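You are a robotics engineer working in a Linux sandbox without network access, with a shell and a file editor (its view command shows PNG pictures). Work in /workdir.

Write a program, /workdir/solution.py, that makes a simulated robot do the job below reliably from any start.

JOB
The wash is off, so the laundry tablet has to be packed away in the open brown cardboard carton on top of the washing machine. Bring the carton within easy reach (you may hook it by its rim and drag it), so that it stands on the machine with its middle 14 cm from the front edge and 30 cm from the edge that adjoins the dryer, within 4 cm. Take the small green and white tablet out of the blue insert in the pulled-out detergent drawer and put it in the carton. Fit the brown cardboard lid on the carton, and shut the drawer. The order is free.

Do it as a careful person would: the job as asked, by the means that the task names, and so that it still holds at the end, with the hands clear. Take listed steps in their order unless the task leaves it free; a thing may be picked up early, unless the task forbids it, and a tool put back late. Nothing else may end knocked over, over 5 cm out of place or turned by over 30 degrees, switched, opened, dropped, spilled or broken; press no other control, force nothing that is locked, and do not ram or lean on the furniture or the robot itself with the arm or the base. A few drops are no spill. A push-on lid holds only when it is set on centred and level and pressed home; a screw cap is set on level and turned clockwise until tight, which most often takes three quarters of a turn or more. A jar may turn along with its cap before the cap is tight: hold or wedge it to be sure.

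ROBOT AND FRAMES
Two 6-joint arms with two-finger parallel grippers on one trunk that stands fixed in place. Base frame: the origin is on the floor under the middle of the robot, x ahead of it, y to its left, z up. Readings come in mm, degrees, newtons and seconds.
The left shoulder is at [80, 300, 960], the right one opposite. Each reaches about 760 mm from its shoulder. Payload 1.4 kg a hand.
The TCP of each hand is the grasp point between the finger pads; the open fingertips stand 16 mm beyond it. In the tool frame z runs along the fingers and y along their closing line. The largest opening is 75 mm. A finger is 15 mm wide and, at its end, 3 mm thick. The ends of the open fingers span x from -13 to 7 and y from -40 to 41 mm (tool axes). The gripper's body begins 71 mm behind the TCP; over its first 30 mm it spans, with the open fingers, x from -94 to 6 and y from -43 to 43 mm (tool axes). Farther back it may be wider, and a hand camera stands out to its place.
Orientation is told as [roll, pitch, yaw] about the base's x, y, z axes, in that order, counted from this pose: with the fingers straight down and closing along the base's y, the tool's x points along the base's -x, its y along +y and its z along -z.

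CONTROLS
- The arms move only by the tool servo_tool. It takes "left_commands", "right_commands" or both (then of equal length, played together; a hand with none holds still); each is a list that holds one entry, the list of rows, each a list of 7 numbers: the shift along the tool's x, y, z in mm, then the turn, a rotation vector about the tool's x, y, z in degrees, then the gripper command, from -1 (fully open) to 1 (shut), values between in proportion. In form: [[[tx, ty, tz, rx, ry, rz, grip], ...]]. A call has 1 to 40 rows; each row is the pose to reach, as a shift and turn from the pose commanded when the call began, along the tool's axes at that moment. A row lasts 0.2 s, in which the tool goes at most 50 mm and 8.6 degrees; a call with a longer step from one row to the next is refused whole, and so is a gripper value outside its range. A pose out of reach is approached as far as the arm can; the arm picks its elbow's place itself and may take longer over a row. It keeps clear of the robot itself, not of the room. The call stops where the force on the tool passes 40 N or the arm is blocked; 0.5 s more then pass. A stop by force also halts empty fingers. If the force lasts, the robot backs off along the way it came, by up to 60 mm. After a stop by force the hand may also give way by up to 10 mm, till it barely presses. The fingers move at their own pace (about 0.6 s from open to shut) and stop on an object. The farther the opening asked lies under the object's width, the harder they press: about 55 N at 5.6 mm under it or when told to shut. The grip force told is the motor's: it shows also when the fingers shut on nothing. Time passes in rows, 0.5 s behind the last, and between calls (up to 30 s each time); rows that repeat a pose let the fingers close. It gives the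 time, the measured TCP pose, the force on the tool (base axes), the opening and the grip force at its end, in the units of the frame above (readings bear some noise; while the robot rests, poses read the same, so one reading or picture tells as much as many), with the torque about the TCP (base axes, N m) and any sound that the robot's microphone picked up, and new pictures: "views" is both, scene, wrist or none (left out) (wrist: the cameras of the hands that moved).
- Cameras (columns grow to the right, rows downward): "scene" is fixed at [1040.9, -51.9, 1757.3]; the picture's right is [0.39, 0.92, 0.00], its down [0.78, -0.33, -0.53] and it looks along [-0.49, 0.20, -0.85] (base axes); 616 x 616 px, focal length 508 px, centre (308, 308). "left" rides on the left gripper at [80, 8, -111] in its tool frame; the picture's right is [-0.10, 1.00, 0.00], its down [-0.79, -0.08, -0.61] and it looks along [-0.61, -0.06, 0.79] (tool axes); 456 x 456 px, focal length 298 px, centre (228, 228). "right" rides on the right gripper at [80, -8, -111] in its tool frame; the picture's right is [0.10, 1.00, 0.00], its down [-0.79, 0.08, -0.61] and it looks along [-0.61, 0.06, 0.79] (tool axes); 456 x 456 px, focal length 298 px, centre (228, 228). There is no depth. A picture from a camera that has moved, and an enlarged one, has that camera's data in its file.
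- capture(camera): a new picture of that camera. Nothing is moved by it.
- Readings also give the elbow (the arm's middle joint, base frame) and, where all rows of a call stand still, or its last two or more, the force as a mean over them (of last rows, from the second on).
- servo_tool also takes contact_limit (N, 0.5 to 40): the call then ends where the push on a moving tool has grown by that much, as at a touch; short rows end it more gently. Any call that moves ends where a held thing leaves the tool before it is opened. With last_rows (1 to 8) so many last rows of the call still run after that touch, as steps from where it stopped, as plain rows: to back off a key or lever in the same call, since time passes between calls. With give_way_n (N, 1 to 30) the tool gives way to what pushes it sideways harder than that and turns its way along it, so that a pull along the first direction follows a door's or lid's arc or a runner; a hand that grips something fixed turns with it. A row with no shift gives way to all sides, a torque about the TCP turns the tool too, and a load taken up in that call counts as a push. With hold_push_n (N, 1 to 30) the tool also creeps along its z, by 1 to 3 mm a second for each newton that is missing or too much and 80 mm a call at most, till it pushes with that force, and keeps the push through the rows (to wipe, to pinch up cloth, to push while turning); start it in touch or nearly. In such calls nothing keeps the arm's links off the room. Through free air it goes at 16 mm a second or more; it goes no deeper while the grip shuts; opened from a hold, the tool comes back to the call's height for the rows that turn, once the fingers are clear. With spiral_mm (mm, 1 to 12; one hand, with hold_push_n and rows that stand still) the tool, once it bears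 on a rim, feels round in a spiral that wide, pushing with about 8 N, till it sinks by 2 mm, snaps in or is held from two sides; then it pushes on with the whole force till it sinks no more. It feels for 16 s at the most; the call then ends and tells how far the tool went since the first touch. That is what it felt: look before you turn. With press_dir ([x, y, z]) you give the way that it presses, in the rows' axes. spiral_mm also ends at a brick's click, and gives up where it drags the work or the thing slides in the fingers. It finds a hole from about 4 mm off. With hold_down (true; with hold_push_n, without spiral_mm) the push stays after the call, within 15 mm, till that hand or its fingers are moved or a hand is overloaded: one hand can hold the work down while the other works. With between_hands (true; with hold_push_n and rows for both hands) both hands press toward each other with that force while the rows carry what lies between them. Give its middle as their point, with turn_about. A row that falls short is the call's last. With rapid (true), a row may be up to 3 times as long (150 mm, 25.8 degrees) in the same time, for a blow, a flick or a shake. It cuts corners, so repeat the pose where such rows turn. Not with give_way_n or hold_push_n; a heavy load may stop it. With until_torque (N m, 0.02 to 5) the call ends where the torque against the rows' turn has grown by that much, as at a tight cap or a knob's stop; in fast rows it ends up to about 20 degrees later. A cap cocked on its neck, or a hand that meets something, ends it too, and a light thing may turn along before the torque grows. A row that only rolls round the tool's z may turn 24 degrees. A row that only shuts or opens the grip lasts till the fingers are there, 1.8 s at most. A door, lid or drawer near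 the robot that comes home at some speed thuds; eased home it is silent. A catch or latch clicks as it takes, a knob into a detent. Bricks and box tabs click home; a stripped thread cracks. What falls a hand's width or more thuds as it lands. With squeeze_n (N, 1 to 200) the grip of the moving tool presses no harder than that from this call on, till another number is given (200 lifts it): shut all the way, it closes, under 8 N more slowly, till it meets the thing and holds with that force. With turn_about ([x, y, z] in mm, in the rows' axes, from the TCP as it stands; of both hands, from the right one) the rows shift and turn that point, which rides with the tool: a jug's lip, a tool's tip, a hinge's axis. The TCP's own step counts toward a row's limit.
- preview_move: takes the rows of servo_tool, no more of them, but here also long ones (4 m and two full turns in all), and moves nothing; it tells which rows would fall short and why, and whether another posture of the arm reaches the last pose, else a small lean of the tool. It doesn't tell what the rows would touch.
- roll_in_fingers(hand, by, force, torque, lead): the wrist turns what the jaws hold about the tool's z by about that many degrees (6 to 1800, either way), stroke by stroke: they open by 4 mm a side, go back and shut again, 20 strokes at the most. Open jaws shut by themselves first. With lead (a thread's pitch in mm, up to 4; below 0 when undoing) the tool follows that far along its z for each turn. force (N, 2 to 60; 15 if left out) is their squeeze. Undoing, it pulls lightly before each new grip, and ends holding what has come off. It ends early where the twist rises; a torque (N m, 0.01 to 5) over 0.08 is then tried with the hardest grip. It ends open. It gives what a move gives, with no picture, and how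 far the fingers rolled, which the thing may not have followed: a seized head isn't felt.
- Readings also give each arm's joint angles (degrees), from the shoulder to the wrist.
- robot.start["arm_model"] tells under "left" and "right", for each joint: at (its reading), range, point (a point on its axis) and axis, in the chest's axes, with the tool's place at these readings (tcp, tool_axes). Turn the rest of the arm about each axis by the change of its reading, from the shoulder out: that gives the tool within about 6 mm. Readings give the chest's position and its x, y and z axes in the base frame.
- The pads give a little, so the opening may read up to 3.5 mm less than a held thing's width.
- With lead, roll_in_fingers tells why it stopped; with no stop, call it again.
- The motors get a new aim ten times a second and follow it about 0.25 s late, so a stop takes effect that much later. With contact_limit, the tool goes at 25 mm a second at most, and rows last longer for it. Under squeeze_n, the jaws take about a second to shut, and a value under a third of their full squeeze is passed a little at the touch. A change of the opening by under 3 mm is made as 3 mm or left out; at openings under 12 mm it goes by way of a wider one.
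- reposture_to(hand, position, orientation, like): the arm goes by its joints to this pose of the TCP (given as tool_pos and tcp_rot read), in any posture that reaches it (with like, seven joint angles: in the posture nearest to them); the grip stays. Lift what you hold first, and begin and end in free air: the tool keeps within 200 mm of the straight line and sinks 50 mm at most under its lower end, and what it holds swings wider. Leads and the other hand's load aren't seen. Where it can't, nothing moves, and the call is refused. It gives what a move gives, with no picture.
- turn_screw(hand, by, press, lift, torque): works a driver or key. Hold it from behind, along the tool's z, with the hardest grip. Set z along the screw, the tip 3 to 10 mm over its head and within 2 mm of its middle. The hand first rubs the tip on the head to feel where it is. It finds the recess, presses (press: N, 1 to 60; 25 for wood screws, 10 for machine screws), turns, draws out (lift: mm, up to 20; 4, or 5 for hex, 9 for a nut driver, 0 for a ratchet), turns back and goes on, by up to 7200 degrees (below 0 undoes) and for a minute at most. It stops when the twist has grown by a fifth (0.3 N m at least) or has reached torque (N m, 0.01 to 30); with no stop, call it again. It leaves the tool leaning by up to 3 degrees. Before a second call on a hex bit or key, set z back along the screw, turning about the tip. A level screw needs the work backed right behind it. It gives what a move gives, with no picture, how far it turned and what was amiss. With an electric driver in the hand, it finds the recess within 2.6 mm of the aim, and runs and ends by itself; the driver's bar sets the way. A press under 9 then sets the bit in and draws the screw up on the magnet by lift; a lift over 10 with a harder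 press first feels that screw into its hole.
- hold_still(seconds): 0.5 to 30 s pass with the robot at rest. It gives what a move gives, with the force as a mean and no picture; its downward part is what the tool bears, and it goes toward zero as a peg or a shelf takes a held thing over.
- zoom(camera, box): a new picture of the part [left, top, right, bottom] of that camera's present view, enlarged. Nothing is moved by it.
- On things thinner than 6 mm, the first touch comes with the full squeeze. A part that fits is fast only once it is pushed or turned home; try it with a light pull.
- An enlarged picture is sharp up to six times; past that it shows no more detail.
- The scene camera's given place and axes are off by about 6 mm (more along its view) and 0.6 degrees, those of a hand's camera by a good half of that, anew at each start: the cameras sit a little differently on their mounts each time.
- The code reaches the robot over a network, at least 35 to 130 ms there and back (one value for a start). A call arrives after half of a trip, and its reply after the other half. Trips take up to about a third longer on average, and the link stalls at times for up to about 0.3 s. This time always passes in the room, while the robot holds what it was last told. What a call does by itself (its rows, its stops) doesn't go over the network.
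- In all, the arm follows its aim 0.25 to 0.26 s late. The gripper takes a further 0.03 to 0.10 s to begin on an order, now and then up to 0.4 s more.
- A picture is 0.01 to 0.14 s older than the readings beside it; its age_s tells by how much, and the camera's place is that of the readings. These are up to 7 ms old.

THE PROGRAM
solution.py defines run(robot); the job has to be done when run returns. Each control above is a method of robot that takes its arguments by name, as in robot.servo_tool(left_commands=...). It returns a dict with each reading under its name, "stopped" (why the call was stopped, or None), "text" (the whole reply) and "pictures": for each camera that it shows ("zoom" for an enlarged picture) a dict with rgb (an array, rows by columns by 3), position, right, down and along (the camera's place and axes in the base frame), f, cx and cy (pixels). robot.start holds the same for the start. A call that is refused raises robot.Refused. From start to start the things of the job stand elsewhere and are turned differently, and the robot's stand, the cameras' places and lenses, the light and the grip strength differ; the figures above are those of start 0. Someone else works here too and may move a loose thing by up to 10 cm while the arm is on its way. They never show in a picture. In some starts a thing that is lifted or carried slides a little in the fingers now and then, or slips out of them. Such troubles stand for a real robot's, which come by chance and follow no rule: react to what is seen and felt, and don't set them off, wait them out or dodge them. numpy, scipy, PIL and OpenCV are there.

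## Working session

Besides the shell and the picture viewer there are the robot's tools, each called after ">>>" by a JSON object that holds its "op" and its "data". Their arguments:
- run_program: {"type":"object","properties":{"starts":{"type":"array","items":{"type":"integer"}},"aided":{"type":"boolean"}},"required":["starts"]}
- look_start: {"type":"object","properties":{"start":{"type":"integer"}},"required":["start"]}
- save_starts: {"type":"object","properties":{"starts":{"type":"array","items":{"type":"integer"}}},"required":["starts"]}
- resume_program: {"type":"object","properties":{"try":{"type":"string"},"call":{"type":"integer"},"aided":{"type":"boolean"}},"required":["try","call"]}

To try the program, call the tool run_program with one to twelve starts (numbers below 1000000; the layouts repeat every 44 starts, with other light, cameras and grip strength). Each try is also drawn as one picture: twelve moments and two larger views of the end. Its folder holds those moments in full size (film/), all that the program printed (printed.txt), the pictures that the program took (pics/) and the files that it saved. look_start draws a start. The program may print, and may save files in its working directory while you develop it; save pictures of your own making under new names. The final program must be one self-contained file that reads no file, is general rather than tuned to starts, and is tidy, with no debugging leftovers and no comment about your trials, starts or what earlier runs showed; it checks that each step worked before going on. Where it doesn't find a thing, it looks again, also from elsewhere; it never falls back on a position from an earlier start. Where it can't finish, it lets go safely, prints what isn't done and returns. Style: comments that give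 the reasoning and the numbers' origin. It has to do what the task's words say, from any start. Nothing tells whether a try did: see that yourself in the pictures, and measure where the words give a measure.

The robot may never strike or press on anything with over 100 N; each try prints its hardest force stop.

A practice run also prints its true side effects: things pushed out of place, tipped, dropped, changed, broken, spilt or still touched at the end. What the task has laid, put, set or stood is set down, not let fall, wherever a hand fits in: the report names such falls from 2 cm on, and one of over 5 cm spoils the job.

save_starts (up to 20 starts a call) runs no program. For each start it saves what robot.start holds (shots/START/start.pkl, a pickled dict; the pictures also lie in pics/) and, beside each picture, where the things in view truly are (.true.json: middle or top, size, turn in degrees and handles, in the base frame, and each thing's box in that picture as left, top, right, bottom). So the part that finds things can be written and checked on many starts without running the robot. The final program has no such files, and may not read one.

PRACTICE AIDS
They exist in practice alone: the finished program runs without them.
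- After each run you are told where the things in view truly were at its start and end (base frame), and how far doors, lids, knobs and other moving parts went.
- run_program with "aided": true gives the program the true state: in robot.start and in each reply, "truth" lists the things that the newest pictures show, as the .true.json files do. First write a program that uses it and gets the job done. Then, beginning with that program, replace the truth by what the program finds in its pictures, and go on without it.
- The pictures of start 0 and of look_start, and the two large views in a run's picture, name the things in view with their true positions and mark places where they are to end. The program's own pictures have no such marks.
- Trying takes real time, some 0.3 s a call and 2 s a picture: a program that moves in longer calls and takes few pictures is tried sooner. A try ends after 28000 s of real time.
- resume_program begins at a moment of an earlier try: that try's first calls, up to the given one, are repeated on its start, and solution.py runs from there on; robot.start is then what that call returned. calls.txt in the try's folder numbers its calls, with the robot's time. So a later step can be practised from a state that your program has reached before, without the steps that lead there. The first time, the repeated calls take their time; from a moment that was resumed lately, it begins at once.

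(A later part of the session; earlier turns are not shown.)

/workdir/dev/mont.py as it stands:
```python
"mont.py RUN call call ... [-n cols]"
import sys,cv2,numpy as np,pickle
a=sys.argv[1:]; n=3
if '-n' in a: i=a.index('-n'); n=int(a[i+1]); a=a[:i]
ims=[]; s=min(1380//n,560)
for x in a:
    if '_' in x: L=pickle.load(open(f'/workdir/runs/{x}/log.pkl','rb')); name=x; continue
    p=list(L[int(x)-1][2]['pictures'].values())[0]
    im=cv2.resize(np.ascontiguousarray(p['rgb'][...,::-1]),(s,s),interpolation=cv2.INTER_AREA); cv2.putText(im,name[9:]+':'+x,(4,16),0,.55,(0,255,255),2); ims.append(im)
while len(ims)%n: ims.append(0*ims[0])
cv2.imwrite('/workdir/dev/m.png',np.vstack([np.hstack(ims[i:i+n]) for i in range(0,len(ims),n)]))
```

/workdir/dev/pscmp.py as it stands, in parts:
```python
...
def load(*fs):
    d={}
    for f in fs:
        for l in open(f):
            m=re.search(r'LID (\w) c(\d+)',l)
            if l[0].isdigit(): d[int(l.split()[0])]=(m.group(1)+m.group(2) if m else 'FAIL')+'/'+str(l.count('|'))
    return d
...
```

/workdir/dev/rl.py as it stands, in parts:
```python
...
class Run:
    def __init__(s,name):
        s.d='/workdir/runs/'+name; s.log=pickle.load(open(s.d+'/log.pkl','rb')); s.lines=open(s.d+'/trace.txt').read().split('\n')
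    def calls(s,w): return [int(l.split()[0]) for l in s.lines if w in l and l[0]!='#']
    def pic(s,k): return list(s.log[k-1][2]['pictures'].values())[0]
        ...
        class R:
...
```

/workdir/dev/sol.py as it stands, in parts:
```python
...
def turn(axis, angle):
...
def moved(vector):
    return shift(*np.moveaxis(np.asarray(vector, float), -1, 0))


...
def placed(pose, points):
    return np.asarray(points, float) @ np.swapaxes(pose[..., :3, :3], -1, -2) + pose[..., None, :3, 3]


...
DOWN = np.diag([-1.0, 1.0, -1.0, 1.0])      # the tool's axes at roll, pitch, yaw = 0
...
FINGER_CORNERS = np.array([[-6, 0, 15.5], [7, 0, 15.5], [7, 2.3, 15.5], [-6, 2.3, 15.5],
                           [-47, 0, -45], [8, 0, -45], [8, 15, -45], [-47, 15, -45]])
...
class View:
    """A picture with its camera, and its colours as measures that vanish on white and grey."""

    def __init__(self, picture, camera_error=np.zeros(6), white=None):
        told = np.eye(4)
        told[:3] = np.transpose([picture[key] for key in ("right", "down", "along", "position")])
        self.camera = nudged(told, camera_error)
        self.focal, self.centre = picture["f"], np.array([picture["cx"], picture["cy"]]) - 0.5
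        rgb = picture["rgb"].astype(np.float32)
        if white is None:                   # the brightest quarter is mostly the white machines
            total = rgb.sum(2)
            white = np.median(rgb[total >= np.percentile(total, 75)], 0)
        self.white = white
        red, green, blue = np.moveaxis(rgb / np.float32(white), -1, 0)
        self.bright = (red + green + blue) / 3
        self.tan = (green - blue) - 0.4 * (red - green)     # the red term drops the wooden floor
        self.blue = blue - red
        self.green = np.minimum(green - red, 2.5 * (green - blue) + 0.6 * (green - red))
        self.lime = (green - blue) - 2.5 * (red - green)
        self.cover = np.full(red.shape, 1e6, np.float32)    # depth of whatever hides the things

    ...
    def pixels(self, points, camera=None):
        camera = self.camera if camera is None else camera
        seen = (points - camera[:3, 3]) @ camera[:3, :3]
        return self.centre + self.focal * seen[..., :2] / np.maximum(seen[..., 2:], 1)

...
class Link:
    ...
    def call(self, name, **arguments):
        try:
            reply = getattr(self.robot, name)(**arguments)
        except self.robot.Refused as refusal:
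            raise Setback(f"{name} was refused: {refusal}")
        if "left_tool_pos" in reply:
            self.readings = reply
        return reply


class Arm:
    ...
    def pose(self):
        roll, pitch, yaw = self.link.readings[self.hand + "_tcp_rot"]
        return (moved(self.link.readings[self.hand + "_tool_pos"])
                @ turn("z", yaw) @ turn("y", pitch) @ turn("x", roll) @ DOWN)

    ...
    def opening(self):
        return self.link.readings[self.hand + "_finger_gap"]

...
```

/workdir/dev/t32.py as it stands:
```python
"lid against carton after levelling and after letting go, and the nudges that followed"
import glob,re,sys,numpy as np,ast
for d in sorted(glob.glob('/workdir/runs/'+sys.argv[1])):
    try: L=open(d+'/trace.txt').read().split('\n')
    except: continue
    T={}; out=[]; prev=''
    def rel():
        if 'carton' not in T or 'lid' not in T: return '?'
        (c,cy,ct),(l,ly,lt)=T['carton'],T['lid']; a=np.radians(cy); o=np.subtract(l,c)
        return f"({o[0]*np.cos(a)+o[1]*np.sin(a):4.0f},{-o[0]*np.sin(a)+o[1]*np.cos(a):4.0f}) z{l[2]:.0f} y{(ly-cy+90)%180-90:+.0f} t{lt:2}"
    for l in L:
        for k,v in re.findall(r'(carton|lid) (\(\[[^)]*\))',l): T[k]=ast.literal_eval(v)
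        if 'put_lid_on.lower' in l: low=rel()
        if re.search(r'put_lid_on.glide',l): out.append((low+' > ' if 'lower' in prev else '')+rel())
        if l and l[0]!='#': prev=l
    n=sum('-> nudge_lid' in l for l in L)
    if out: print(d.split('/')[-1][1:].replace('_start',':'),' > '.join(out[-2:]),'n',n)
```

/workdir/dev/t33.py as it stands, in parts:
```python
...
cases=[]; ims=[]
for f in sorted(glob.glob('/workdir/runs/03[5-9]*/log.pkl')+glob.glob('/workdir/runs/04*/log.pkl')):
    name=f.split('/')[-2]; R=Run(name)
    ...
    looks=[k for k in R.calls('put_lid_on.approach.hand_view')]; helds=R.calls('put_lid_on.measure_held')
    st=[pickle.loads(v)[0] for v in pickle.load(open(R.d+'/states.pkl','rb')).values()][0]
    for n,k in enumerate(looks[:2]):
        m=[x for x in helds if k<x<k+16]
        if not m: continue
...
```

>>> {"op": "run_program", "data": {"starts": [205,206,207,210,213,214], "aided": true}}

```text
start 205: the program ran to its end; ended at 580 s after 427 calls; force stops 0; side effects: none; picture: runs/039_start205/film.png
truly, at the start (base frame, mm): keepsake box middle [316.0, 824.0, 898.0], turned -67.0 degrees; washing machine top top [375.0, 672.0, 850.0], turned -45.0 degrees; laundry tablet middle [468.0, 315.0, 754.0], turned -45.0 degrees; keepsake box lid middle [183.0, 644.0, 862.0], turned 148.0 degrees; washing machine detergent drawer middle [486.0, 297.0, 763.0], slid to 170.0 (shut 0.0, open 170.0); detergent insert middle [468.0, 315.0, 766.0], turned 45.0 degrees; washing machine programme dial middle [540.0, 496.0, 779.0], turned to 0.0 degrees (shut 0.0, open 300.0); washing machine start key middle [672.0, 640.0, 775.0], slid to -0.0 (shut 0.0, open 2.0); washing machine door middle [549.0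, 494.0, 510.0], turned to 0.0 degrees (shut 0.0, open 125.0)
truly, at the end (base frame, mm): keepsake box middle [396.0, 727.0, 898.0], turned 13.0 degrees; washing machine top top [375.0, 672.0, 850.0], turned -45.0 degrees; laundry tablet middle [379.0, 737.0, 862.0], turned -4.0 degrees; keepsake box lid middle [429.0, 454.0, 862.0], turned 137.0 degrees; washing machine detergent drawer middle [366.0, 418.0, 763.0], slid to -0.0 (shut 0.0, open 170.0)
truly, parts that move: washing machine detergent drawer slides from 0 (shut) to 170 (open) mm: 170 at the start, -0 to 170 on the way, -0 at the end; washing machine programme dial turns from 0 (shut) to 300 (open) degrees: 0 at the start, 0 to 0 on the way, 0 at the end; washing machine start key slides from 0 (shut) to 2 (open) mm: -0 at the start, -0 to -0 on the way, -0 at the end; washing machine door turns from 0 (shut) to 125 (open) degrees: 0 at the start, 0 to 0 on the way, 0 at the end; washing machine power key slides from 0 (shut) to 2 (open) mm: -0 at the start, -0 to -0 on the way, -0 at the end
pack12 shut38 slide75 drag94 drag114 put133 <the hand fell short> drag167 put189 <something holds the hand back> slide212 put233 <something holds the hand back> slide258 put279 <something holds the hand back> put304 <something holds the hand back> put326 <something holds the hand back> drag351 drag374 <no way is found to put the lid on> <no way is found to put the lid on> <no way is found to put the lid on> <no way is found to put the lid on> <no way is found to put the lid on> <no way is found to put the lid on> <no way is found to put the lid on> <no way is found to put the lid on> <Not done: the lid isn't home; the carton isn't in its place>

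start 206: the program ran to its end; ended at 267 s after 199 calls; force stops 0; side effects: none; picture: runs/039_start206/film.png
truly, at the start (base frame, mm): keepsake box middle [748.0, 348.0, 898.0], turned -136.0 degrees; washing machine top top [590.0, 260.0, 850.0], turned -90.0 degrees; laundry tablet middle [404.0, -58.0, 754.0], turned -90.0 degrees; keepsake box lid middle [405.0, 319.0, 862.0], turned 146.0 degrees; washing machine detergent drawer middle [404.0, -83.0, 763.0], slid to 170.0 (shut 0.0, open 170.0); detergent insert middle [404.0, -58.0, 766.0], turned 0.0 degrees; washing machine programme dial middle [582.0, 19.0, 779.0], turned to 0.0 degrees (shut 0.0, open 300.0)
truly, at the end (base frame, mm): keepsake box middle [592.0, 186.0, 898.0], turned 150.0 degrees; washing machine top top [590.0, 260.0, 850.0], turned -90.0 degrees; keepsake box lid middle [594.0, 187.0, 936.0], turned 150.0 degrees; washing machine detergent drawer middle [404.0, 87.0, 763.0], slid to -0.0 (shut 0.0, open 170.0)
truly, parts that move: washing machine detergent drawer slides from 0 (shut) to 170 (open) mm: 170 at the start, -0 to 170 on the way, -0 at the end; washing machine programme dial turns from 0 (shut) to 300 (open) degrees: 0 at the start, 0 to 0 on the way, 0 at the end; washing machine start key slides from 0 (shut) to 2 (open) mm: -0 at the start, -0 to -0 on the way, -0 at the end; washing machine power key slides from 0 (shut) to 2 (open) mm: -0 at the start, -0 to -0 on the way, -0 at the end; washing machine door turns from 0 (shut) to 125 (open) degrees: 0 at the start, 0 to 0 on the way, 0 at the end
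drag12 pack34 shut62 drag96 slide117 put135 nudge168 press184 end199 <Done.>

start 207: the program ran to its end; ended at 245 s after 165 calls; force stops 0; side effects: cufflink box lid on the floor; cufflink box lid was dropped, not set down; picture: runs/039_start207/film.png
truly, at the start (base frame, mm): keepsake box middle [671.0, 347.0, 898.0], turned -3.0 degrees; washing machine top top [640.0, 310.0, 850.0], turned -90.0 degrees; laundry tablet middle [454.0, -8.0, 754.0], turned -90.0 degrees; keepsake box lid middle [435.0, 365.0, 862.0], turned -162.0 degrees; washing machine detergent drawer middle [454.0, -33.0, 763.0], slid to 170.0 (shut 0.0, open 170.0); detergent insert middle [454.0, -8.0, 766.0], turned 0.0 degrees; washing machine programme dial middle [632.0, 69.0, 779.0], turned to 0.0 degrees (shut 0.0, open 300.0)
truly, at the end (base frame, mm): keepsake box middle [619.0, 229.0, 898.0], turned 10.0 degrees; laundry tablet middle [655.0, 200.0, 862.0], turned 1.0 degrees; washing machine detergent drawer middle [454.0, 137.0, 763.0], slid to -0.0 (shut 0.0, open 170.0)
truly, parts that move: washing machine detergent drawer slides from 0 (shut) to 170 (open) mm: 170 at the start, -0 to 170 on the way, -0 at the end; washing machine programme dial turns from 0 (shut) to 300 (open) degrees: 0 at the start, 0 to 0 on the way, 0 at the end; washing machine door turns from 0 (shut) to 125 (open) degrees: 0 at the start, 0 to 0 on the way, 0 at the end; washing machine start key slides from 0 (shut) to 2 (open) mm: -0 at the start, -0 to -0 on the way, -0 at the end; washing machine power key slides from 0 (shut) to 2 (open) mm: -0 at the start, -0 to -0 on the way, -0 at the end
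pack12 shut41 drag72 put96 <something holds the hand back> <the carton and the lid aren't both to be seen> <the carton and the lid aren't both to be seen> <the carton and the lid aren't both to be seen> <the carton and the lid aren't both to be seen> <the carton and the lid aren't both to be seen> <the carton and the lid aren't both to be seen> <the carton and the lid aren't both to be seen> <the carton and the lid aren't both to be seen> <the carton and the lid aren't both to be seen> <the carton and the lid aren't both to be seen> <the carton and the lid aren't both to be seen> <the carton and the lid aren't both to be seen> <the carton and the lid aren't both to be seen> <Not done: the lid isn't home>

start 210: the program ran to its end; ended at 289 s after 200 calls; force stops 1, the hardest at 44 N; side effects: none; picture: runs/039_start210/film.png
truly, at the start (base frame, mm): keepsake box middle [661.0, 484.0, 898.0], turned 152.0 degrees; washing machine top top [590.0, 360.0, 850.0], turned -90.0 degrees; laundry tablet middle [404.0, 42.0, 754.0], turned -90.0 degrees; keepsake box lid middle [376.0, 467.0, 862.0], turned 175.0 degrees; washing machine detergent drawer middle [404.0, 17.0, 763.0], slid to 170.0 (shut 0.0, open 170.0); washing machine programme dial middle [582.0, 119.0, 779.0], turned to 0.0 degrees (shut 0.0, open 300.0); detergent insert middle [404.0, 42.0, 766.0], turned 0.0 degrees; laundry soap bar middle [751.0, 260.0, 864.0], turned -90.0 degrees
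truly, at the end (base frame, mm): keepsake box middle [585.0, 275.0, 898.0], turned 126.0 degrees; washing machine top top [590.0, 360.0, 850.0], turned -90.0 degrees; keepsake box lid middle [587.0, 275.0, 936.0], turned 126.0 degrees; washing machine detergent drawer middle [404.0, 187.0, 763.0], slid to 0.0 (shut 0.0, open 170.0)
truly, parts that move: washing machine detergent drawer slides from 0 (shut) to 170 (open) mm: 170 at the start, -0 to 170 on the way, 0 at the end; washing machine programme dial turns from 0 (shut) to 300 (open) degrees: 0 at the start, 0 to 0 on the way, 0 at the end; washing machine power key slides from 0 (shut) to 2 (open) mm: -0 at the start, -0 to -0 on the way, -0 at the end; washing machine door turns from 0 (shut) to 125 (open) degrees: 0 at the start, 0 to 0 on the way, 0 at the end
drag12 pack32 shut59 slide91 put112 <stopped in row 6 (right hand): the force on the tool passed its limit at 44 N (the reading> put134 nudge168 press184 end200 <Done.>

start 213: the program ran to its end; ended at 235 s after 158 calls; force stops 0; side effects: none; picture: runs/039_start213/film.png
truly, at the start (base frame, mm): keepsake box middle [642.0, 373.0, 898.0], turned 90.0 degrees; washing machine top top [640.0, 210.0, 850.0], turned -90.0 degrees; laundry tablet middle [454.0, -108.0, 754.0], turned -90.0 degrees; keepsake box lid middle [470.0, 73.0, 862.0], turned 147.0 degrees; washing machine detergent drawer middle [454.0, -133.0, 763.0], slid to 170.0 (shut 0.0, open 170.0); detergent insert middle [454.0, -108.0, 766.0], turned 0.0 degrees; washing machine programme dial middle [632.0, -31.0, 779.0], turned to 0.0 degrees (shut 0.0, open 300.0)
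truly, at the end (base frame, mm): keepsake box middle [629.0, 140.0, 898.0], turned 89.0 degrees; keepsake box lid middle [629.0, 142.0, 936.0], turned 89.0 degrees; washing machine detergent drawer middle [454.0, 37.0, 763.0], slid to -0.0 (shut 0.0, open 170.0)
truly, parts that move: washing machine detergent drawer slides from 0 (shut) to 170 (open) mm: 170 at the start, -0 to 170 on the way, -0 at the end; washing machine programme dial turns from 0 (shut) to 300 (open) degrees: 0 at the start, 0 to 0 on the way, 0 at the end; washing machine door turns from 0 (shut) to 125 (open) degrees: 0 at the start, 0 to 0 on the way, 0 at the end; washing machine start key slides from 0 (shut) to 2 (open) mm: -0 at the start, -0 to -0 on the way, -0 at the end; washing machine power key slides from 0 (shut) to 2 (open) mm: -0 at the start, -0 to -0 on the way, -0 at the end
pack12 shut34 slide59 drag77 put98 nudge131 press146 end158 <Done.>

start 214: the program ran to its end; ended at 365 s after 267 calls; force stops 0; side effects: none; picture: runs/039_start214/film.png
truly, at the start (base frame, mm): keepsake box middle [766.0, 364.0, 898.0], turned 11.0 degrees; washing machine top top [640.0, 210.0, 850.0], turned -90.0 degrees; laundry tablet middle [454.0, -108.0, 754.0], turned -90.0 degrees; keepsake box lid middle [460.0, 246.0, 862.0], turned -6.0 degrees; washing machine detergent drawer middle [454.0, -133.0, 763.0], slid to 170.0 (shut 0.0, open 170.0); detergent insert middle [454.0, -108.0, 766.0], turned 0.0 degrees; washing machine programme dial middle [632.0, -31.0, 779.0], turned to 0.0 degrees (shut 0.0, open 300.0)
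truly, at the end (base frame, mm): keepsake box middle [628.0, 128.0, 898.0], turned -61.0 degrees; keepsake box lid middle [629.0, 127.0, 936.0], turned -61.0 degrees; washing machine detergent drawer middle [454.0, 37.0, 763.0], slid to -0.0 (shut 0.0, open 170.0)
truly, parts that move: washing machine detergent drawer slides from 0 (shut) to 170 (open) mm: 170 at the start, -0 to 170 on the way, -0 at the end; washing machine programme dial turns from 0 (shut) to 300 (open) degrees: 0 at the start, 0 to 0 on the way, 0 at the end; washing machine door turns from 0 (shut) to 125 (open) degrees: 0 at the start, 0 to 0 on the way, 0 at the end; washing machine start key slides from 0 (shut) to 2 (open) mm: -0 at the start, -0 to -0 on the way, -0 at the end; washing machine power key slides from 0 (shut) to 2 (open) mm: -0 at the start, -0 to -0 on the way, -0 at the end
drag12 drag34 pack54 shut91 slide117 <the finger has slipped on the lid> drag132 put157 <the lid isn't to be seen in the hand> put185 nudge218 nudge233 press250 end267 <Done.>
```

```bash
cd /workdir/dev; grep -h "dbg\|fix lid" ../runs/039_*/notes.txt | grep -B1 "dbg" | grep -v '^--' | tr '\n' ';'; echo; python3 t32.py '039*'; sed -n '/^# \[96\]/,/stand_back/p' ../runs/039_start207/trace.txt | cut -c1-260; grep -n finger_error ../runs/039_*/trace.txt | cut -d: -f1,3 | cut -c13-30
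```

```text
fix lid 1.0 [-2. -7.  0.];dbg finger [ 6.6 -2.2  0. ] 0.94;fix lid 1.0 [-2. -5. -6.];dbg finger [9.6 0.8 0. ] 0.93;fix lid 1.0 [-1. -5. -2.];dbg finger [8.3 0.4 0. ] 0.92;fix lid 1.0 [-0. -2.  2.];dbg finger [ 8.3 -0.3  0. ] 0.93;fix lid 1.0 [-0. -3.  3.];dbg finger [ 7.5 -1.7  0. ] 0.94;fix lid 1.0 [ 1. -3.  3.];dbg finger [ 8.7 -1.9  0. ] 0.93;fix lid 0.99 [-9.  8.  9.];dbg finger [8.3 3.4 0. ] 0.9;dbg rise 1.3;fix lid 0.99 [-5.  6. 14.];dbg finger [-1.3  2.8  0. ] 0.87;fix lid 1.0 [-10.   4.  24.];dbg finger [-4.9 -5.1  0. ] 0.93;fix lid 1.0 [-9.  1. 21.];dbg finger [-0.4 -6.   0. ] 0.96;dbg rise 9.6;fix lid 1.0 [6. 5. 5.];dbg finger [ 3.2 -3.7  0. ] 0.95;dbg rise -7.1;fix lid 1.0 [ 12.  -2. -21.];dbg finger [ 6.9 -2.1  0. ] 0.95;fix lid 1.0 [ 14.  -3. -19.];dbg finger [ 5.9 -2.1  0. ] 0.91;dbg rise -2.9;
39:206 (  -1,  34) z944 y+1 t13 n 1
39:210 (  -1,  30) z944 y-1 t12 n 1
39:213 (   1,  26) z945 y+0 t12 n 1
39:214 (  -4, -31) z955 y+1 t14 n 2
# [96] C(164,236,10) L(-21,373,18) carton[0.9, -1.0, 0.0, 0.1] lid[0.3, -0.2, 0.5, -0.1] -> put_lid_on right c34 dip12 1s
97 put_lid_on.approach.grip.play r x1 t127.6 [330.6, -399.2, 1169.8] [-0.3, -44.8, -19.4] F[1.1, 0.3, -1.5] gap 61.9 0.0  
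98 put_lid_on.approach.travel.play r x38 t135.8 [313.9, 313.9, 935.6] [-78.6, -0.2, 152.9] F[0.0, 0.6, 3.4] gap 61.9 0.0  
99 put_lid_on.approach.stands_still.measure.close_view 
100 put_lid_on.approach.settle.glide.play r x1 t136.7 [312.5, 311.7, 926.7] [-78.3, -0.2, 152.9] F[1.7, 3.5, -0.9] gap 61.9 0.1  
101 put_lid_on.approach.hand_view 
# fix lid 0.99 [-5.  6. 14.]
102 put_lid_on.reach.glide.play r x10 t139.4 [349.8, 360.5, 937.9] [-77.9, -0.1, 152.7] F[-3.0, -8.8, 0.6] gap 61.9 0.0  
103 put_lid_on.reach.settle.glide.play r x1 t140.2 [352.2, 363.7, 941.3] [-78.0, -0.1, 152.7] F[-3.7, -7.2, 2.2] gap 61.9 0.0  
104 put_lid_on.finger_error.close_view 
# dbg finger [-1.3  2.8  0. ] 0.87
105 put_lid_on.reach.glide.play r x9 t142.6 [313.5, 317.3, 927.9] [-77.1, 0.6, 153.3] F[2.6, 7.7, -2.8] gap 61.9 0.0   lid ([413.0, 346.0, 862.0], -155.0, 0)
106 put_lid_on.reach.settle.glide.play r x2 t143.6 [309.0, 315.9, 935.1] [-77.4, 0.4, 153.1] F[2.0, 4.4, -2.1] gap 61.9 0.0  
107 put_lid_on.reach.settle.glide.play r x1 t144.3 [309.5, 315.0, 938.7] [-77.7, 0.3, 152.9] F[3.1, 8.9, -2.8] gap 61.9 0.0  
108 put_lid_on.take.reach.glide.play r x7 t146.3 [311.6, 320.9, 922.8] [-82.1, -0.7, 152.7] F[-2.1, -5.4, 4.5] gap 61.9 0.0   lid ([415.0, 350.0, 867.0], -156.0, 4)
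109 put_lid_on.take.reach.settle.glide.play r x3 t147.4 [306.4, 323.3, 884.9] [-78.0, -0.2, 153.9] F[0.2, -2.4, 3.2] gap 61.9 0.0   lid ([343.0, 355.0, 886.0], -109.0, 80)
110 put_lid_on.take.reach.settle.glide.play r x1 t148.2 [314.0, 317.0, 877.1] [-76.3, 0.1, 152.7] F[-0.4, -1.2, 0.9] gap 61.9 0.1  ['heard: thud'] lid ([291.0, 430.0, 85.0], -93.0, 101)
111 put_lid_on.take.reach.settle.glide.play r x2 t149.2 [313.2, 317.4, 877.4] [-76.2, 0.1, 152.6] F[2.1, 4.4, -1.6] gap 61.9 0.1  
# Setback: something holds the hand back
112 stand_back.travel.play r x40 t157.9 [323.4, -404.3, 1198.1] [-0.7, -51.8, -22.8] F[0.0, 0.3, 1.4] gap 61.9 0.0  
start205/trace.txt
start205/trace.txt
start205/trace.txt
start205/trace.txt
start205/trace.txt
start205/trace.txt
start206/trace.txt
start207/trace.txt
start210/trace.txt
start210/trace.txt
start213/trace.txt
start214/trace.txt
start214/trace.txt
```

```bash
cd /workdir/dev; cat > t41.py <<'E'
"overlay of finger_error"
from rl import *
import sol
def tool(r,h):
    a,b,c=r[h+'_tcp_rot']; return moved(r[h+'_tool_pos'])@turn('z',c)@turn('y',b)@turn('x',a)@DOWN
ims=[]
for f in sorted(glob.glob('/workdir/runs/'+sys.argv[1]+'/log.pkl')):
    name=f.split('/')[-2]; R=Run(name)
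    st=[pickle.loads(v)[0] for v in pickle.load(open(R.d+'/states.pkl','rb')).values()][0]
    for k in R.calls('finger_error')[:2]:
        j=[j for j,l in enumerate(R.lines) if l.startswith(f'{k} ')][0]
        fx=np.array(re.findall(r'-?\d+\.',[l for l in R.lines[:j] if l.startswith('# fix')][-1].split('[')[1]),float)
        e=np.array(R.lines[j+1].split('[')[1].split(']')[0].split(),float)
        h='left' if ' l x' in R.lines[j-1] else 'right'; r=R.log[k-2][2]; T=moved(-fx)@tool(r,h)
        v=View(R.pic(k),st['camera_error'],st['white']); im=np.ascontiguousarray(R.pic(k)['rgb'][...,::-1])
        for TT,c in ((T,(0,0,255)),(moved(e)@T,(0,255,0))):
            for side in (-1,1):
                P=placed(TT,(FINGER_CORNERS+[0,r[h+'_finger_gap']/2,0])*[1,side,1])
                cv2.polylines(im,[cv2.convexHull(np.round(v.pixels(P)).astype(np.int32))],True,c,1,cv2.LINE_AA)
        im=cv2.resize(im,(345,345),interpolation=cv2.INTER_AREA); cv2.putText(im,f'{name[9:]}:{k}',(4,16),0,.55,(0,255,255),2); ims.append(im)
ims=ims[:12]
while len(ims)%4: ims.append(0*ims[0])
cv2.imwrite('m.png',np.vstack([np.hstack(ims[i:i+4]) for i in range(0,len(ims),4)]))
E
python3 t41.py '039*'; sed -i "s#glob.glob('/workdir/runs/03\[5-9\]\*/log.pkl')+glob.glob('/workdir/runs/04\*/log.pkl')#glob.glob('/workdir/runs/'+sys.argv[1]+'/log.pkl')#; s/k<x<k+16/k<x<k+22/" t33.py; python3 t33.py '039*'; sed -n '/^# \[189\]/,/stand_back/p' ../runs/039_start205/trace.txt | cut -c1-260
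```

```text
39:205 138 s0.97 bite 14 ideal [-7.  0.] fix [-2. -7.  0.] err fwd 1 lat -9
39:206 140 s1.00 bite 16 ideal [-12.   5.] fix [-9.  8.  9.] err fwd 4 lat -2
39:210 139 s1.00 bite 24 ideal [-12.   5.] fix [-9.  1. 21.] err fwd -5 lat -1
39:213 103 s0.90 bite 22 ideal [3. 7.] fix [6. 5. 5.] err fwd -2 lat -3
39:214 162 s0.97 bite 49 ideal [  1. -28.] fix [ 12.  -2. -21.] err fwd 26 lat -11
39:214 190 s0.99 bite 23 ideal [13. -1.] fix [ 14.  -3. -19.] err fwd -2 lat -1
# [189] C(220,280,-32) L(-10,154,-87) carton[0.2, 2.4, 0.0, 0.4] lid[0.4, 1.7, 0.5, -0.3] -> put_lid_on left c154 dip12 1s
190 put_lid_on.approach.grip.play l x1 t261.1 [274.3, 382.3, 1217.3] [6.9, -57.8, 14.0] F[0.7, 2.4, 2.8] gap 61.5 0.1  
191 put_lid_on.approach.travel.play l x17 t265.1 [319.3, 305.6, 904.7] [77.0, 3.3, -57.0] F[-0.7, -0.7, 2.4] gap 61.5 0.0  
192 put_lid_on.approach.stands_still.measure.close_view 
193 put_lid_on.approach.settle.glide.play l x3 t266.3 [327.6, 289.3, 915.6] [77.2, 2.1, -57.7] F[1.4, 1.5, -3.7] gap 61.5 0.1  
194 put_lid_on.approach.settle.glide.play l x1 t267.2 [328.6, 286.9, 923.5] [78.3, -0.5, -57.2] F[-2.6, -0.4, 3.1] gap 61.5 0.1  
195 put_lid_on.approach.settle.glide.play l x1 t268.1 [327.6, 287.0, 922.4] [78.1, 0.1, -57.0] F[1.0, 4.2, -1.2] gap 61.5 0.0  
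196 put_lid_on.approach.hand_view 
# fix lid 1.0 [-2. -5. -6.]
197 put_lid_on.reach.glide.play l x9 t270.6 [363.7, 328.3, 925.0] [78.2, -0.3, -57.0] F[-2.0, -0.9, 2.0] gap 61.5 0.0  
198 put_lid_on.reach.settle.glide.play l x1 t271.4 [364.7, 329.5, 921.3] [78.1, -0.2, -57.3] F[-1.5, -2.1, 2.5] gap 61.5 0.0  
199 put_lid_on.finger_error.close_view 
# dbg finger [9.6 0.8 0. ] 0.93
200 put_lid_on.reach.glide.play l x9 t273.8 [316.6, 282.2, 913.8] [77.2, 1.1, -57.7] F[0.7, 1.1, -2.7] gap 61.5 0.1  
201 put_lid_on.reach.settle.glide.play l x1 t274.6 [317.3, 281.6, 916.0] [77.8, 0.1, -57.2] F[0.6, -0.9, -0.2] gap 61.5 0.0  
202 put_lid_on.reach.settle.glide.play l x1 t275.4 [317.4, 280.7, 917.4] [78.1, -0.4, -57.5] F[2.2, -2.8, -2.4] gap 61.5 0.0  
203 put_lid_on.reach.settle.glide.play l x1 t276.1 [317.2, 281.5, 917.9] [78.1, -0.4, -57.3] F[1.3, -2.0, -3.0] gap 61.5 0.0  
204 put_lid_on.take.reach.glide.play l x7 t278.1 [318.5, 282.6, 872.4] [78.5, -0.6, -57.0] F[-1.2, -1.3, 3.5] gap 61.5 0.1  
205 put_lid_on.take.reach.settle.glide.play l x1 t278.9 [318.9, 286.0, 867.4] [78.2, 0.7, -56.9] F[0.6, 0.8, -5.4] gap 61.5 0.1  
206 put_lid_on.take.reach.settle.glide.play l x1 t279.7 [320.8, 284.9, 867.1] [78.3, -0.4, -57.3] F[-0.3, 0.6, 0.3] gap 61.5 0.1  
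207 put_lid_on.take.reach.settle.glide.play l x1 t280.5 [318.3, 286.2, 864.4] [77.5, 1.1, -57.1] F[0.5, 0.9, -2.3] gap 61.5 0.1  
# Setback: something holds the hand back
208 stand_back.travel.play l x19 t284.8 [274.0, 382.1, 1214.8] [7.5, -57.7, 13.7] F[0.2, 0.5, -3.7] gap 61.5 0.1  
```

View /workdir/dev/m.png

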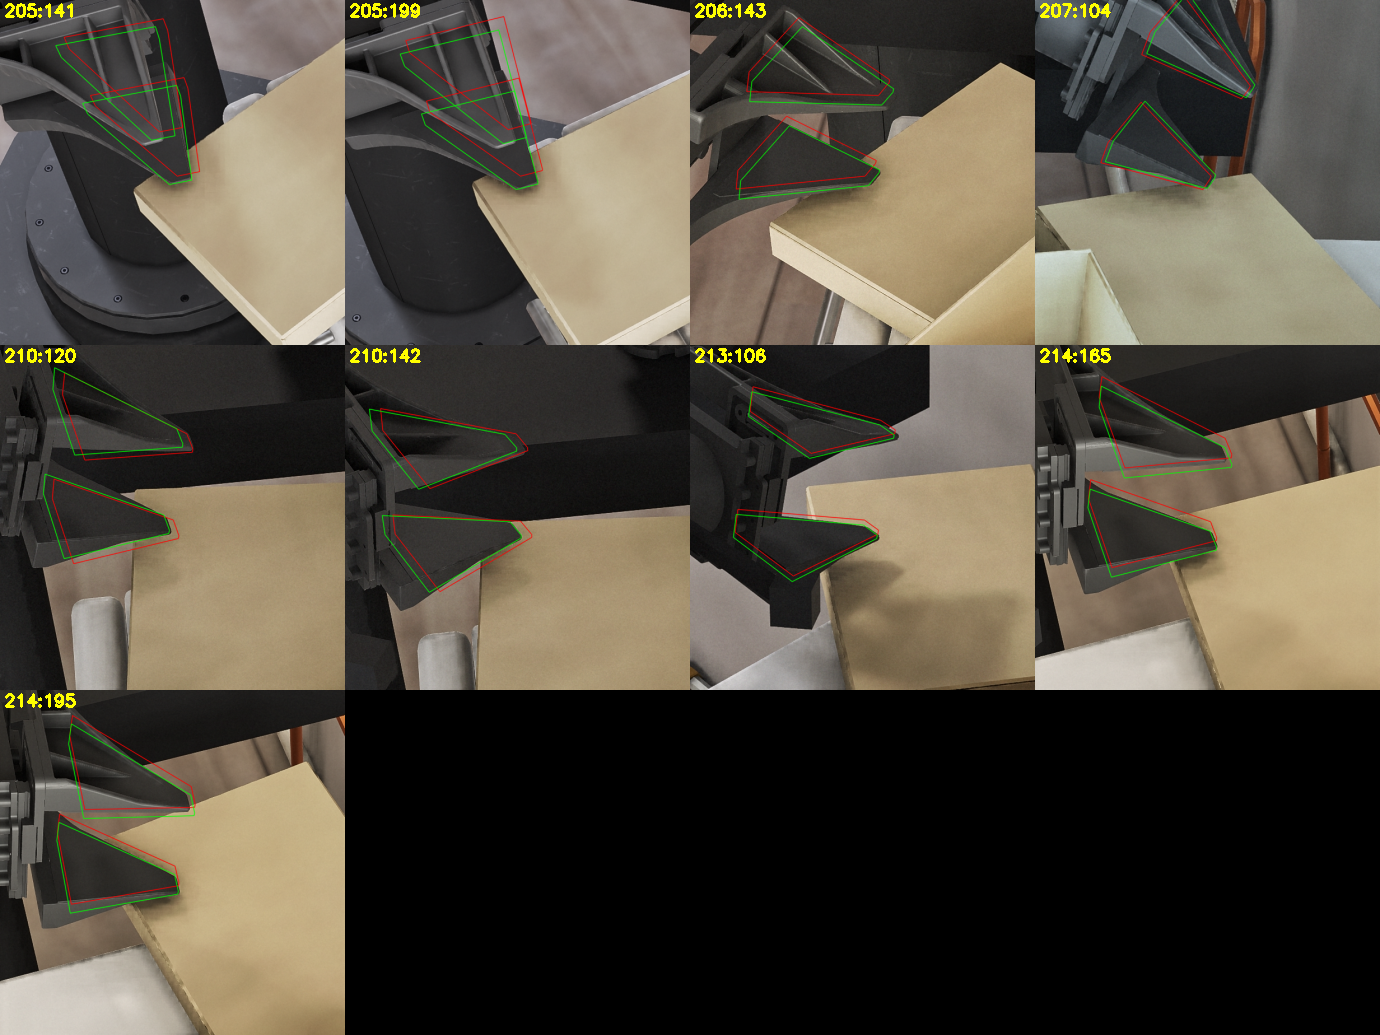

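```bash
cd /workdir/dev; grep -B7 "^# Setback: stopped" ../runs/039_start210/trace.txt | cut -c1-170; grep "put_lid_on" ../runs/039_start210/notes.txt; grep -B6 "^# Setback: the hand fell" ../runs/039_start205/trace.txt | cut -c1-420; cut -c1-200 ../runs/039_start205/notes.txt | grep '^\[' | sed 's/carton\[.*->/->/'; echo; sed -n '/^# \[185\]/,/stand_back/p' ../runs/039_start214/trace.txt | tail -16 | cut -c1-260; python3 mont.py 039_start214 $(grep "measure_held" ../runs/039_start214/trace.txt | cut -d' ' -f1) 218 -n 3
```

```text
123 put_lid_on.take.reach.glide.play r x7 t173.5 [283.8, 135.4, 905.7] [-78.6, 1.0, -170.4] F[-0.8, -1.8, 2.9] gap 62.0 0.0  
124 put_lid_on.take.reach.settle.glide.play r x1 t174.3 [284.3, 137.4, 905.2] [-78.9, 1.2, -170.1] F[-2.5, -4.7, 3.4] gap 62.0 0.0  
125 put_lid_on.take.reach.settle.glide.play r x1 t175.2 [285.4, 139.4, 905.0] [-79.1, 0.9, -170.1] F[-1.4, -3.9, 5.2] gap 61.8 0.0  
126 put_lid_on.take.reach.settle.glide.play r x1 t176.0 [285.2, 139.3, 904.9] [-79.0, 1.4, -169.9] F[-2.0, -4.0, 2.4] gap 61.6 0.1  
127 put_lid_on.take.reach.glide.play r x6 t178.0 [287.1, 158.3, 907.3] [-80.1, 1.6, -170.4] F[-0.3, -0.9, -0.4] gap 61.8 0.0 stopped in row 6 (right hand): the force on t
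128 put_lid_on.take.grip.play r x1 t178.8 [287.4, 158.2, 907.3] [-80.1, 1.6, -170.5] F[0.3, -1.7, 0.7] gap 61.8 0.0  ['stops so far: 1, the hardest at 44 N']
129 put_lid_on.take.glide.play r x4 t180.3 [286.5, 147.7, 905.5] [-79.5, 2.0, -170.3] F[1.0, 5.9, -0.8] gap 61.6 0.0  ['stops so far: 1, the hardest at 44 N']
# Setback: stopped in row 6 (right hand): the force on the tool passed its limit at 44 N (the readings are from after the stop); the commanded pose is now the measured on
[112] C(167,240,-58) L(-55,191,-5) carton[-0.6, -0.1, 0.0, 0.2] lid[0.6, 0.6, 0.5, -0.4] -> put_lid_on right c30 dip12 1s
[134] C(167,240,-58) L(-55,191,-5) carton[-0.6, -0.2, 0.0, 0.2] lid[0.3, 0.5, 0.5, -0.4] -> put_lid_on right c33 dip3 1s
# held change [ 10.5 -14.6 -17.7  -3.1  -1.6  -0.8]
153 put_lid_on.hold_lid_over_carton.measure.close_view  lid ([423.0, 559.0, 983.0], -166.0, 10)
154 put_lid_on.lay_lid.reach.glide.play l x3 t214.5 [507.3, 536.9, 1004.4] [100.8, -10.7, -16.4] F[-2.7, -0.9, 2.1] gap 24.1 19.1   lid ([416.0, 573.0, 983.0], -166.0, 10)
155 put_lid_on.lay_lid.reach.settle.glide.play l x1 t215.3 [507.3, 536.9, 1004.4] [100.8, -10.7, -16.4] F[0.2, 0.2, 0.6] gap 24.1 19.2  ['left hand out of reach, approached as far as the arm can: row 1 (row 1: joint 4 at its end (1 is at the shoulder); short by 5.0 mm and 2.0 degrees)']
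156 put_lid_on.lay_lid.reach.settle.glide.play l x1 t216.0 [507.0, 537.7, 1001.7] [100.9, -9.7, -17.1] F[0.6, -1.0, -0.3] gap 24.1 19.5   lid ([416.0, 575.0, 982.0], -166.0, 9)
157 put_lid_on.lay_lid.glide.play l x6 t216.8 [507.0, 537.7, 1001.6] [100.9, -9.7, -17.1] F[1.5, -0.3, 0.0] gap 24.1 19.1  ['left hand out of reach, approached as far as the arm can: row 1 (row 1: joint 4 at its end (1 is at the shoulder); short by 6.0 mm and 1.0 degrees)']
# Setback: the hand fell short
[12] C(252,467,68) L(29,435,-77) -> pack_tablet left c9 dip88 0s
[38] C(252,467,68) L(29,435,-77) -> shut_drawer right c12 dip0 0s
[75] C(252,467,68) L(29,435,-77) -> slide_lid left c4 dip78 to (-10,124,-77) 1s
[94] C(252,468,68) L(-9,126,-77) -> drag_carton left c2 dip45 to (201,291,-59) 1s
[114] C(185,303,-60) L(-9,126,-77) -> drag_carton left c1 dip57 to (175,239,-30) 1s
[133] C(174,237,-31) L(-9,126,-77) -> put_lid_on left c29 dip12 1s
[167] C(174,237,-31) L(-10,154,-88) -> drag_carton left c1 dip63 to (220,280,-31) 1s
[189] C(220,280,-32) L(-10,154,-87) -> put_lid_on left c154 dip12 1s
[212] C(220,280,-32) L(-10,154,-87) -> slide_lid left c1 dip78 to (10,134,-87) 2s
[233] C(220,280,-32) L(14,133,-87) -> put_lid_on left c125 dip12 1s
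[258] C(220,280,-32) L(14,133,-87) -> slide_lid left c3 dip78 to (70,124,-87) 1s
[279] C(220,280,-32) L(71,124,-88) -> put_lid_on left c125 dip12 1s
[304] C(220,280,-32) L(71,124,-88) -> put_lid_on left c165 dip12 1s
[326] C(220,280,-32) L(71,124,-88) -> put_lid_on left c205 dip12 2s
[351] C(219,280,-32) L(71,124,-88) -> drag_carton left c1 dip63 to (220,320,-32) 2s
[374] C(219,318,-33) L(72,124,-88) -> drag_carton left c1 dip57 to (240,340,-33) 4s

203 put_lid_on.take.grip.play r x1 t269.8 [337.6, 123.7, 849.8] [-79.1, 0.6, 173.7] F[-0.3, 0.2, -1.1] gap 26.6 17.6   lid ([377.0, 198.0, 864.0], 9.0, 2)
204 put_lid_on.take.glide.play r x9 t272.2 [335.3, 121.5, 919.4] [-77.1, -0.6, 173.4] F[2.6, 2.4, -4.3] gap 24.0 20.2   lid ([376.0, 195.0, 922.0], 9.0, 10)
205 put_lid_on.take.settle.glide.play r x2 t273.3 [336.0, 120.9, 925.5] [-77.3, -0.6, 173.6] F[0.0, 0.9, -5.3] gap 24.0 19.2   lid ([374.0, 195.0, 928.0], 10.0, 10)
206 put_lid_on.measure_held.close_view 
207 put_lid_on.hold_lid_over_carton.travel.play r x20 t278.2 [507.5, 135.0, 990.1] [-93.5, 3.8, 102.5] F[-0.5, -0.6, -0.5] gap 24.0 19.9   lid ([579.0, 107.0, 1011.0], -62.0, 7)
208 put_lid_on.hold_lid_over_carton.reach.glide.play r x2 t279.2 [508.3, 137.4, 977.3] [-94.0, 3.8, 102.5] F[-4.5, -7.3, 3.2] gap 24.0 20.2   lid ([580.0, 109.0, 999.0], -62.0, 8)
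209 put_lid_on.hold_lid_over_carton.measure_held.close_view 
# held change [ -5.7 -19.4  -2.7   2.9   1.7   0.4]
210 put_lid_on.hold_lid_over_carton.measure.close_view 
211 put_lid_on.lay_lid.reach.glide.play r x4 t280.9 [515.9, 156.7, 959.9] [-95.8, 6.1, 102.1] F[-3.3, -5.4, 2.0] gap 24.0 19.4   lid ([587.0, 127.0, 985.0], -63.0, 10)
212 put_lid_on.lay_lid.glide.play r x7 t282.9 [516.2, 159.4, 933.7] [-96.3, 6.3, 102.1] F[-2.9, -6.4, 3.2] gap 24.0 20.0   lid ([587.0, 129.0, 960.0], -63.0, 11)
# dbg rise -2.9
213 put_lid_on.lay_lid.glide.play r x14 t286.3 [522.6, 142.6, 932.1] [-97.7, 1.1, 104.5] F[0.8, 6.0, 0.2] gap 24.0 19.7   carton ([619.0, 130.0, 898.0], -61.0, 0) tablet ([628.0, 102.0, 862.0], -61.0, 0) lid ([591.0, 119.0, 958.0], -60.0, 11)
214 put_lid_on.grip.play r x1 t287.5 [528.5, 132.0, 921.2] [-96.2, -1.5, 103.0] F[-1.0, -1.2, 0.8] gap 75.0 0.0   lid ([590.0, 119.0, 955.0], -60.0, 14)
215 put_lid_on.glide.play r x7 t289.5 [485.8, 107.0, 911.9] [-96.2, -1.3, 102.9] F[4.0, 5.4, -2.2] gap 74.8 0.2  
216 stand_back.travel.play r x33 t296.9 [330.5, -398.8, 1170.7] [0.2, -45.1, -20.5] F[-2.0, 1.0, -2.1] gap 75.0 0.1  
```

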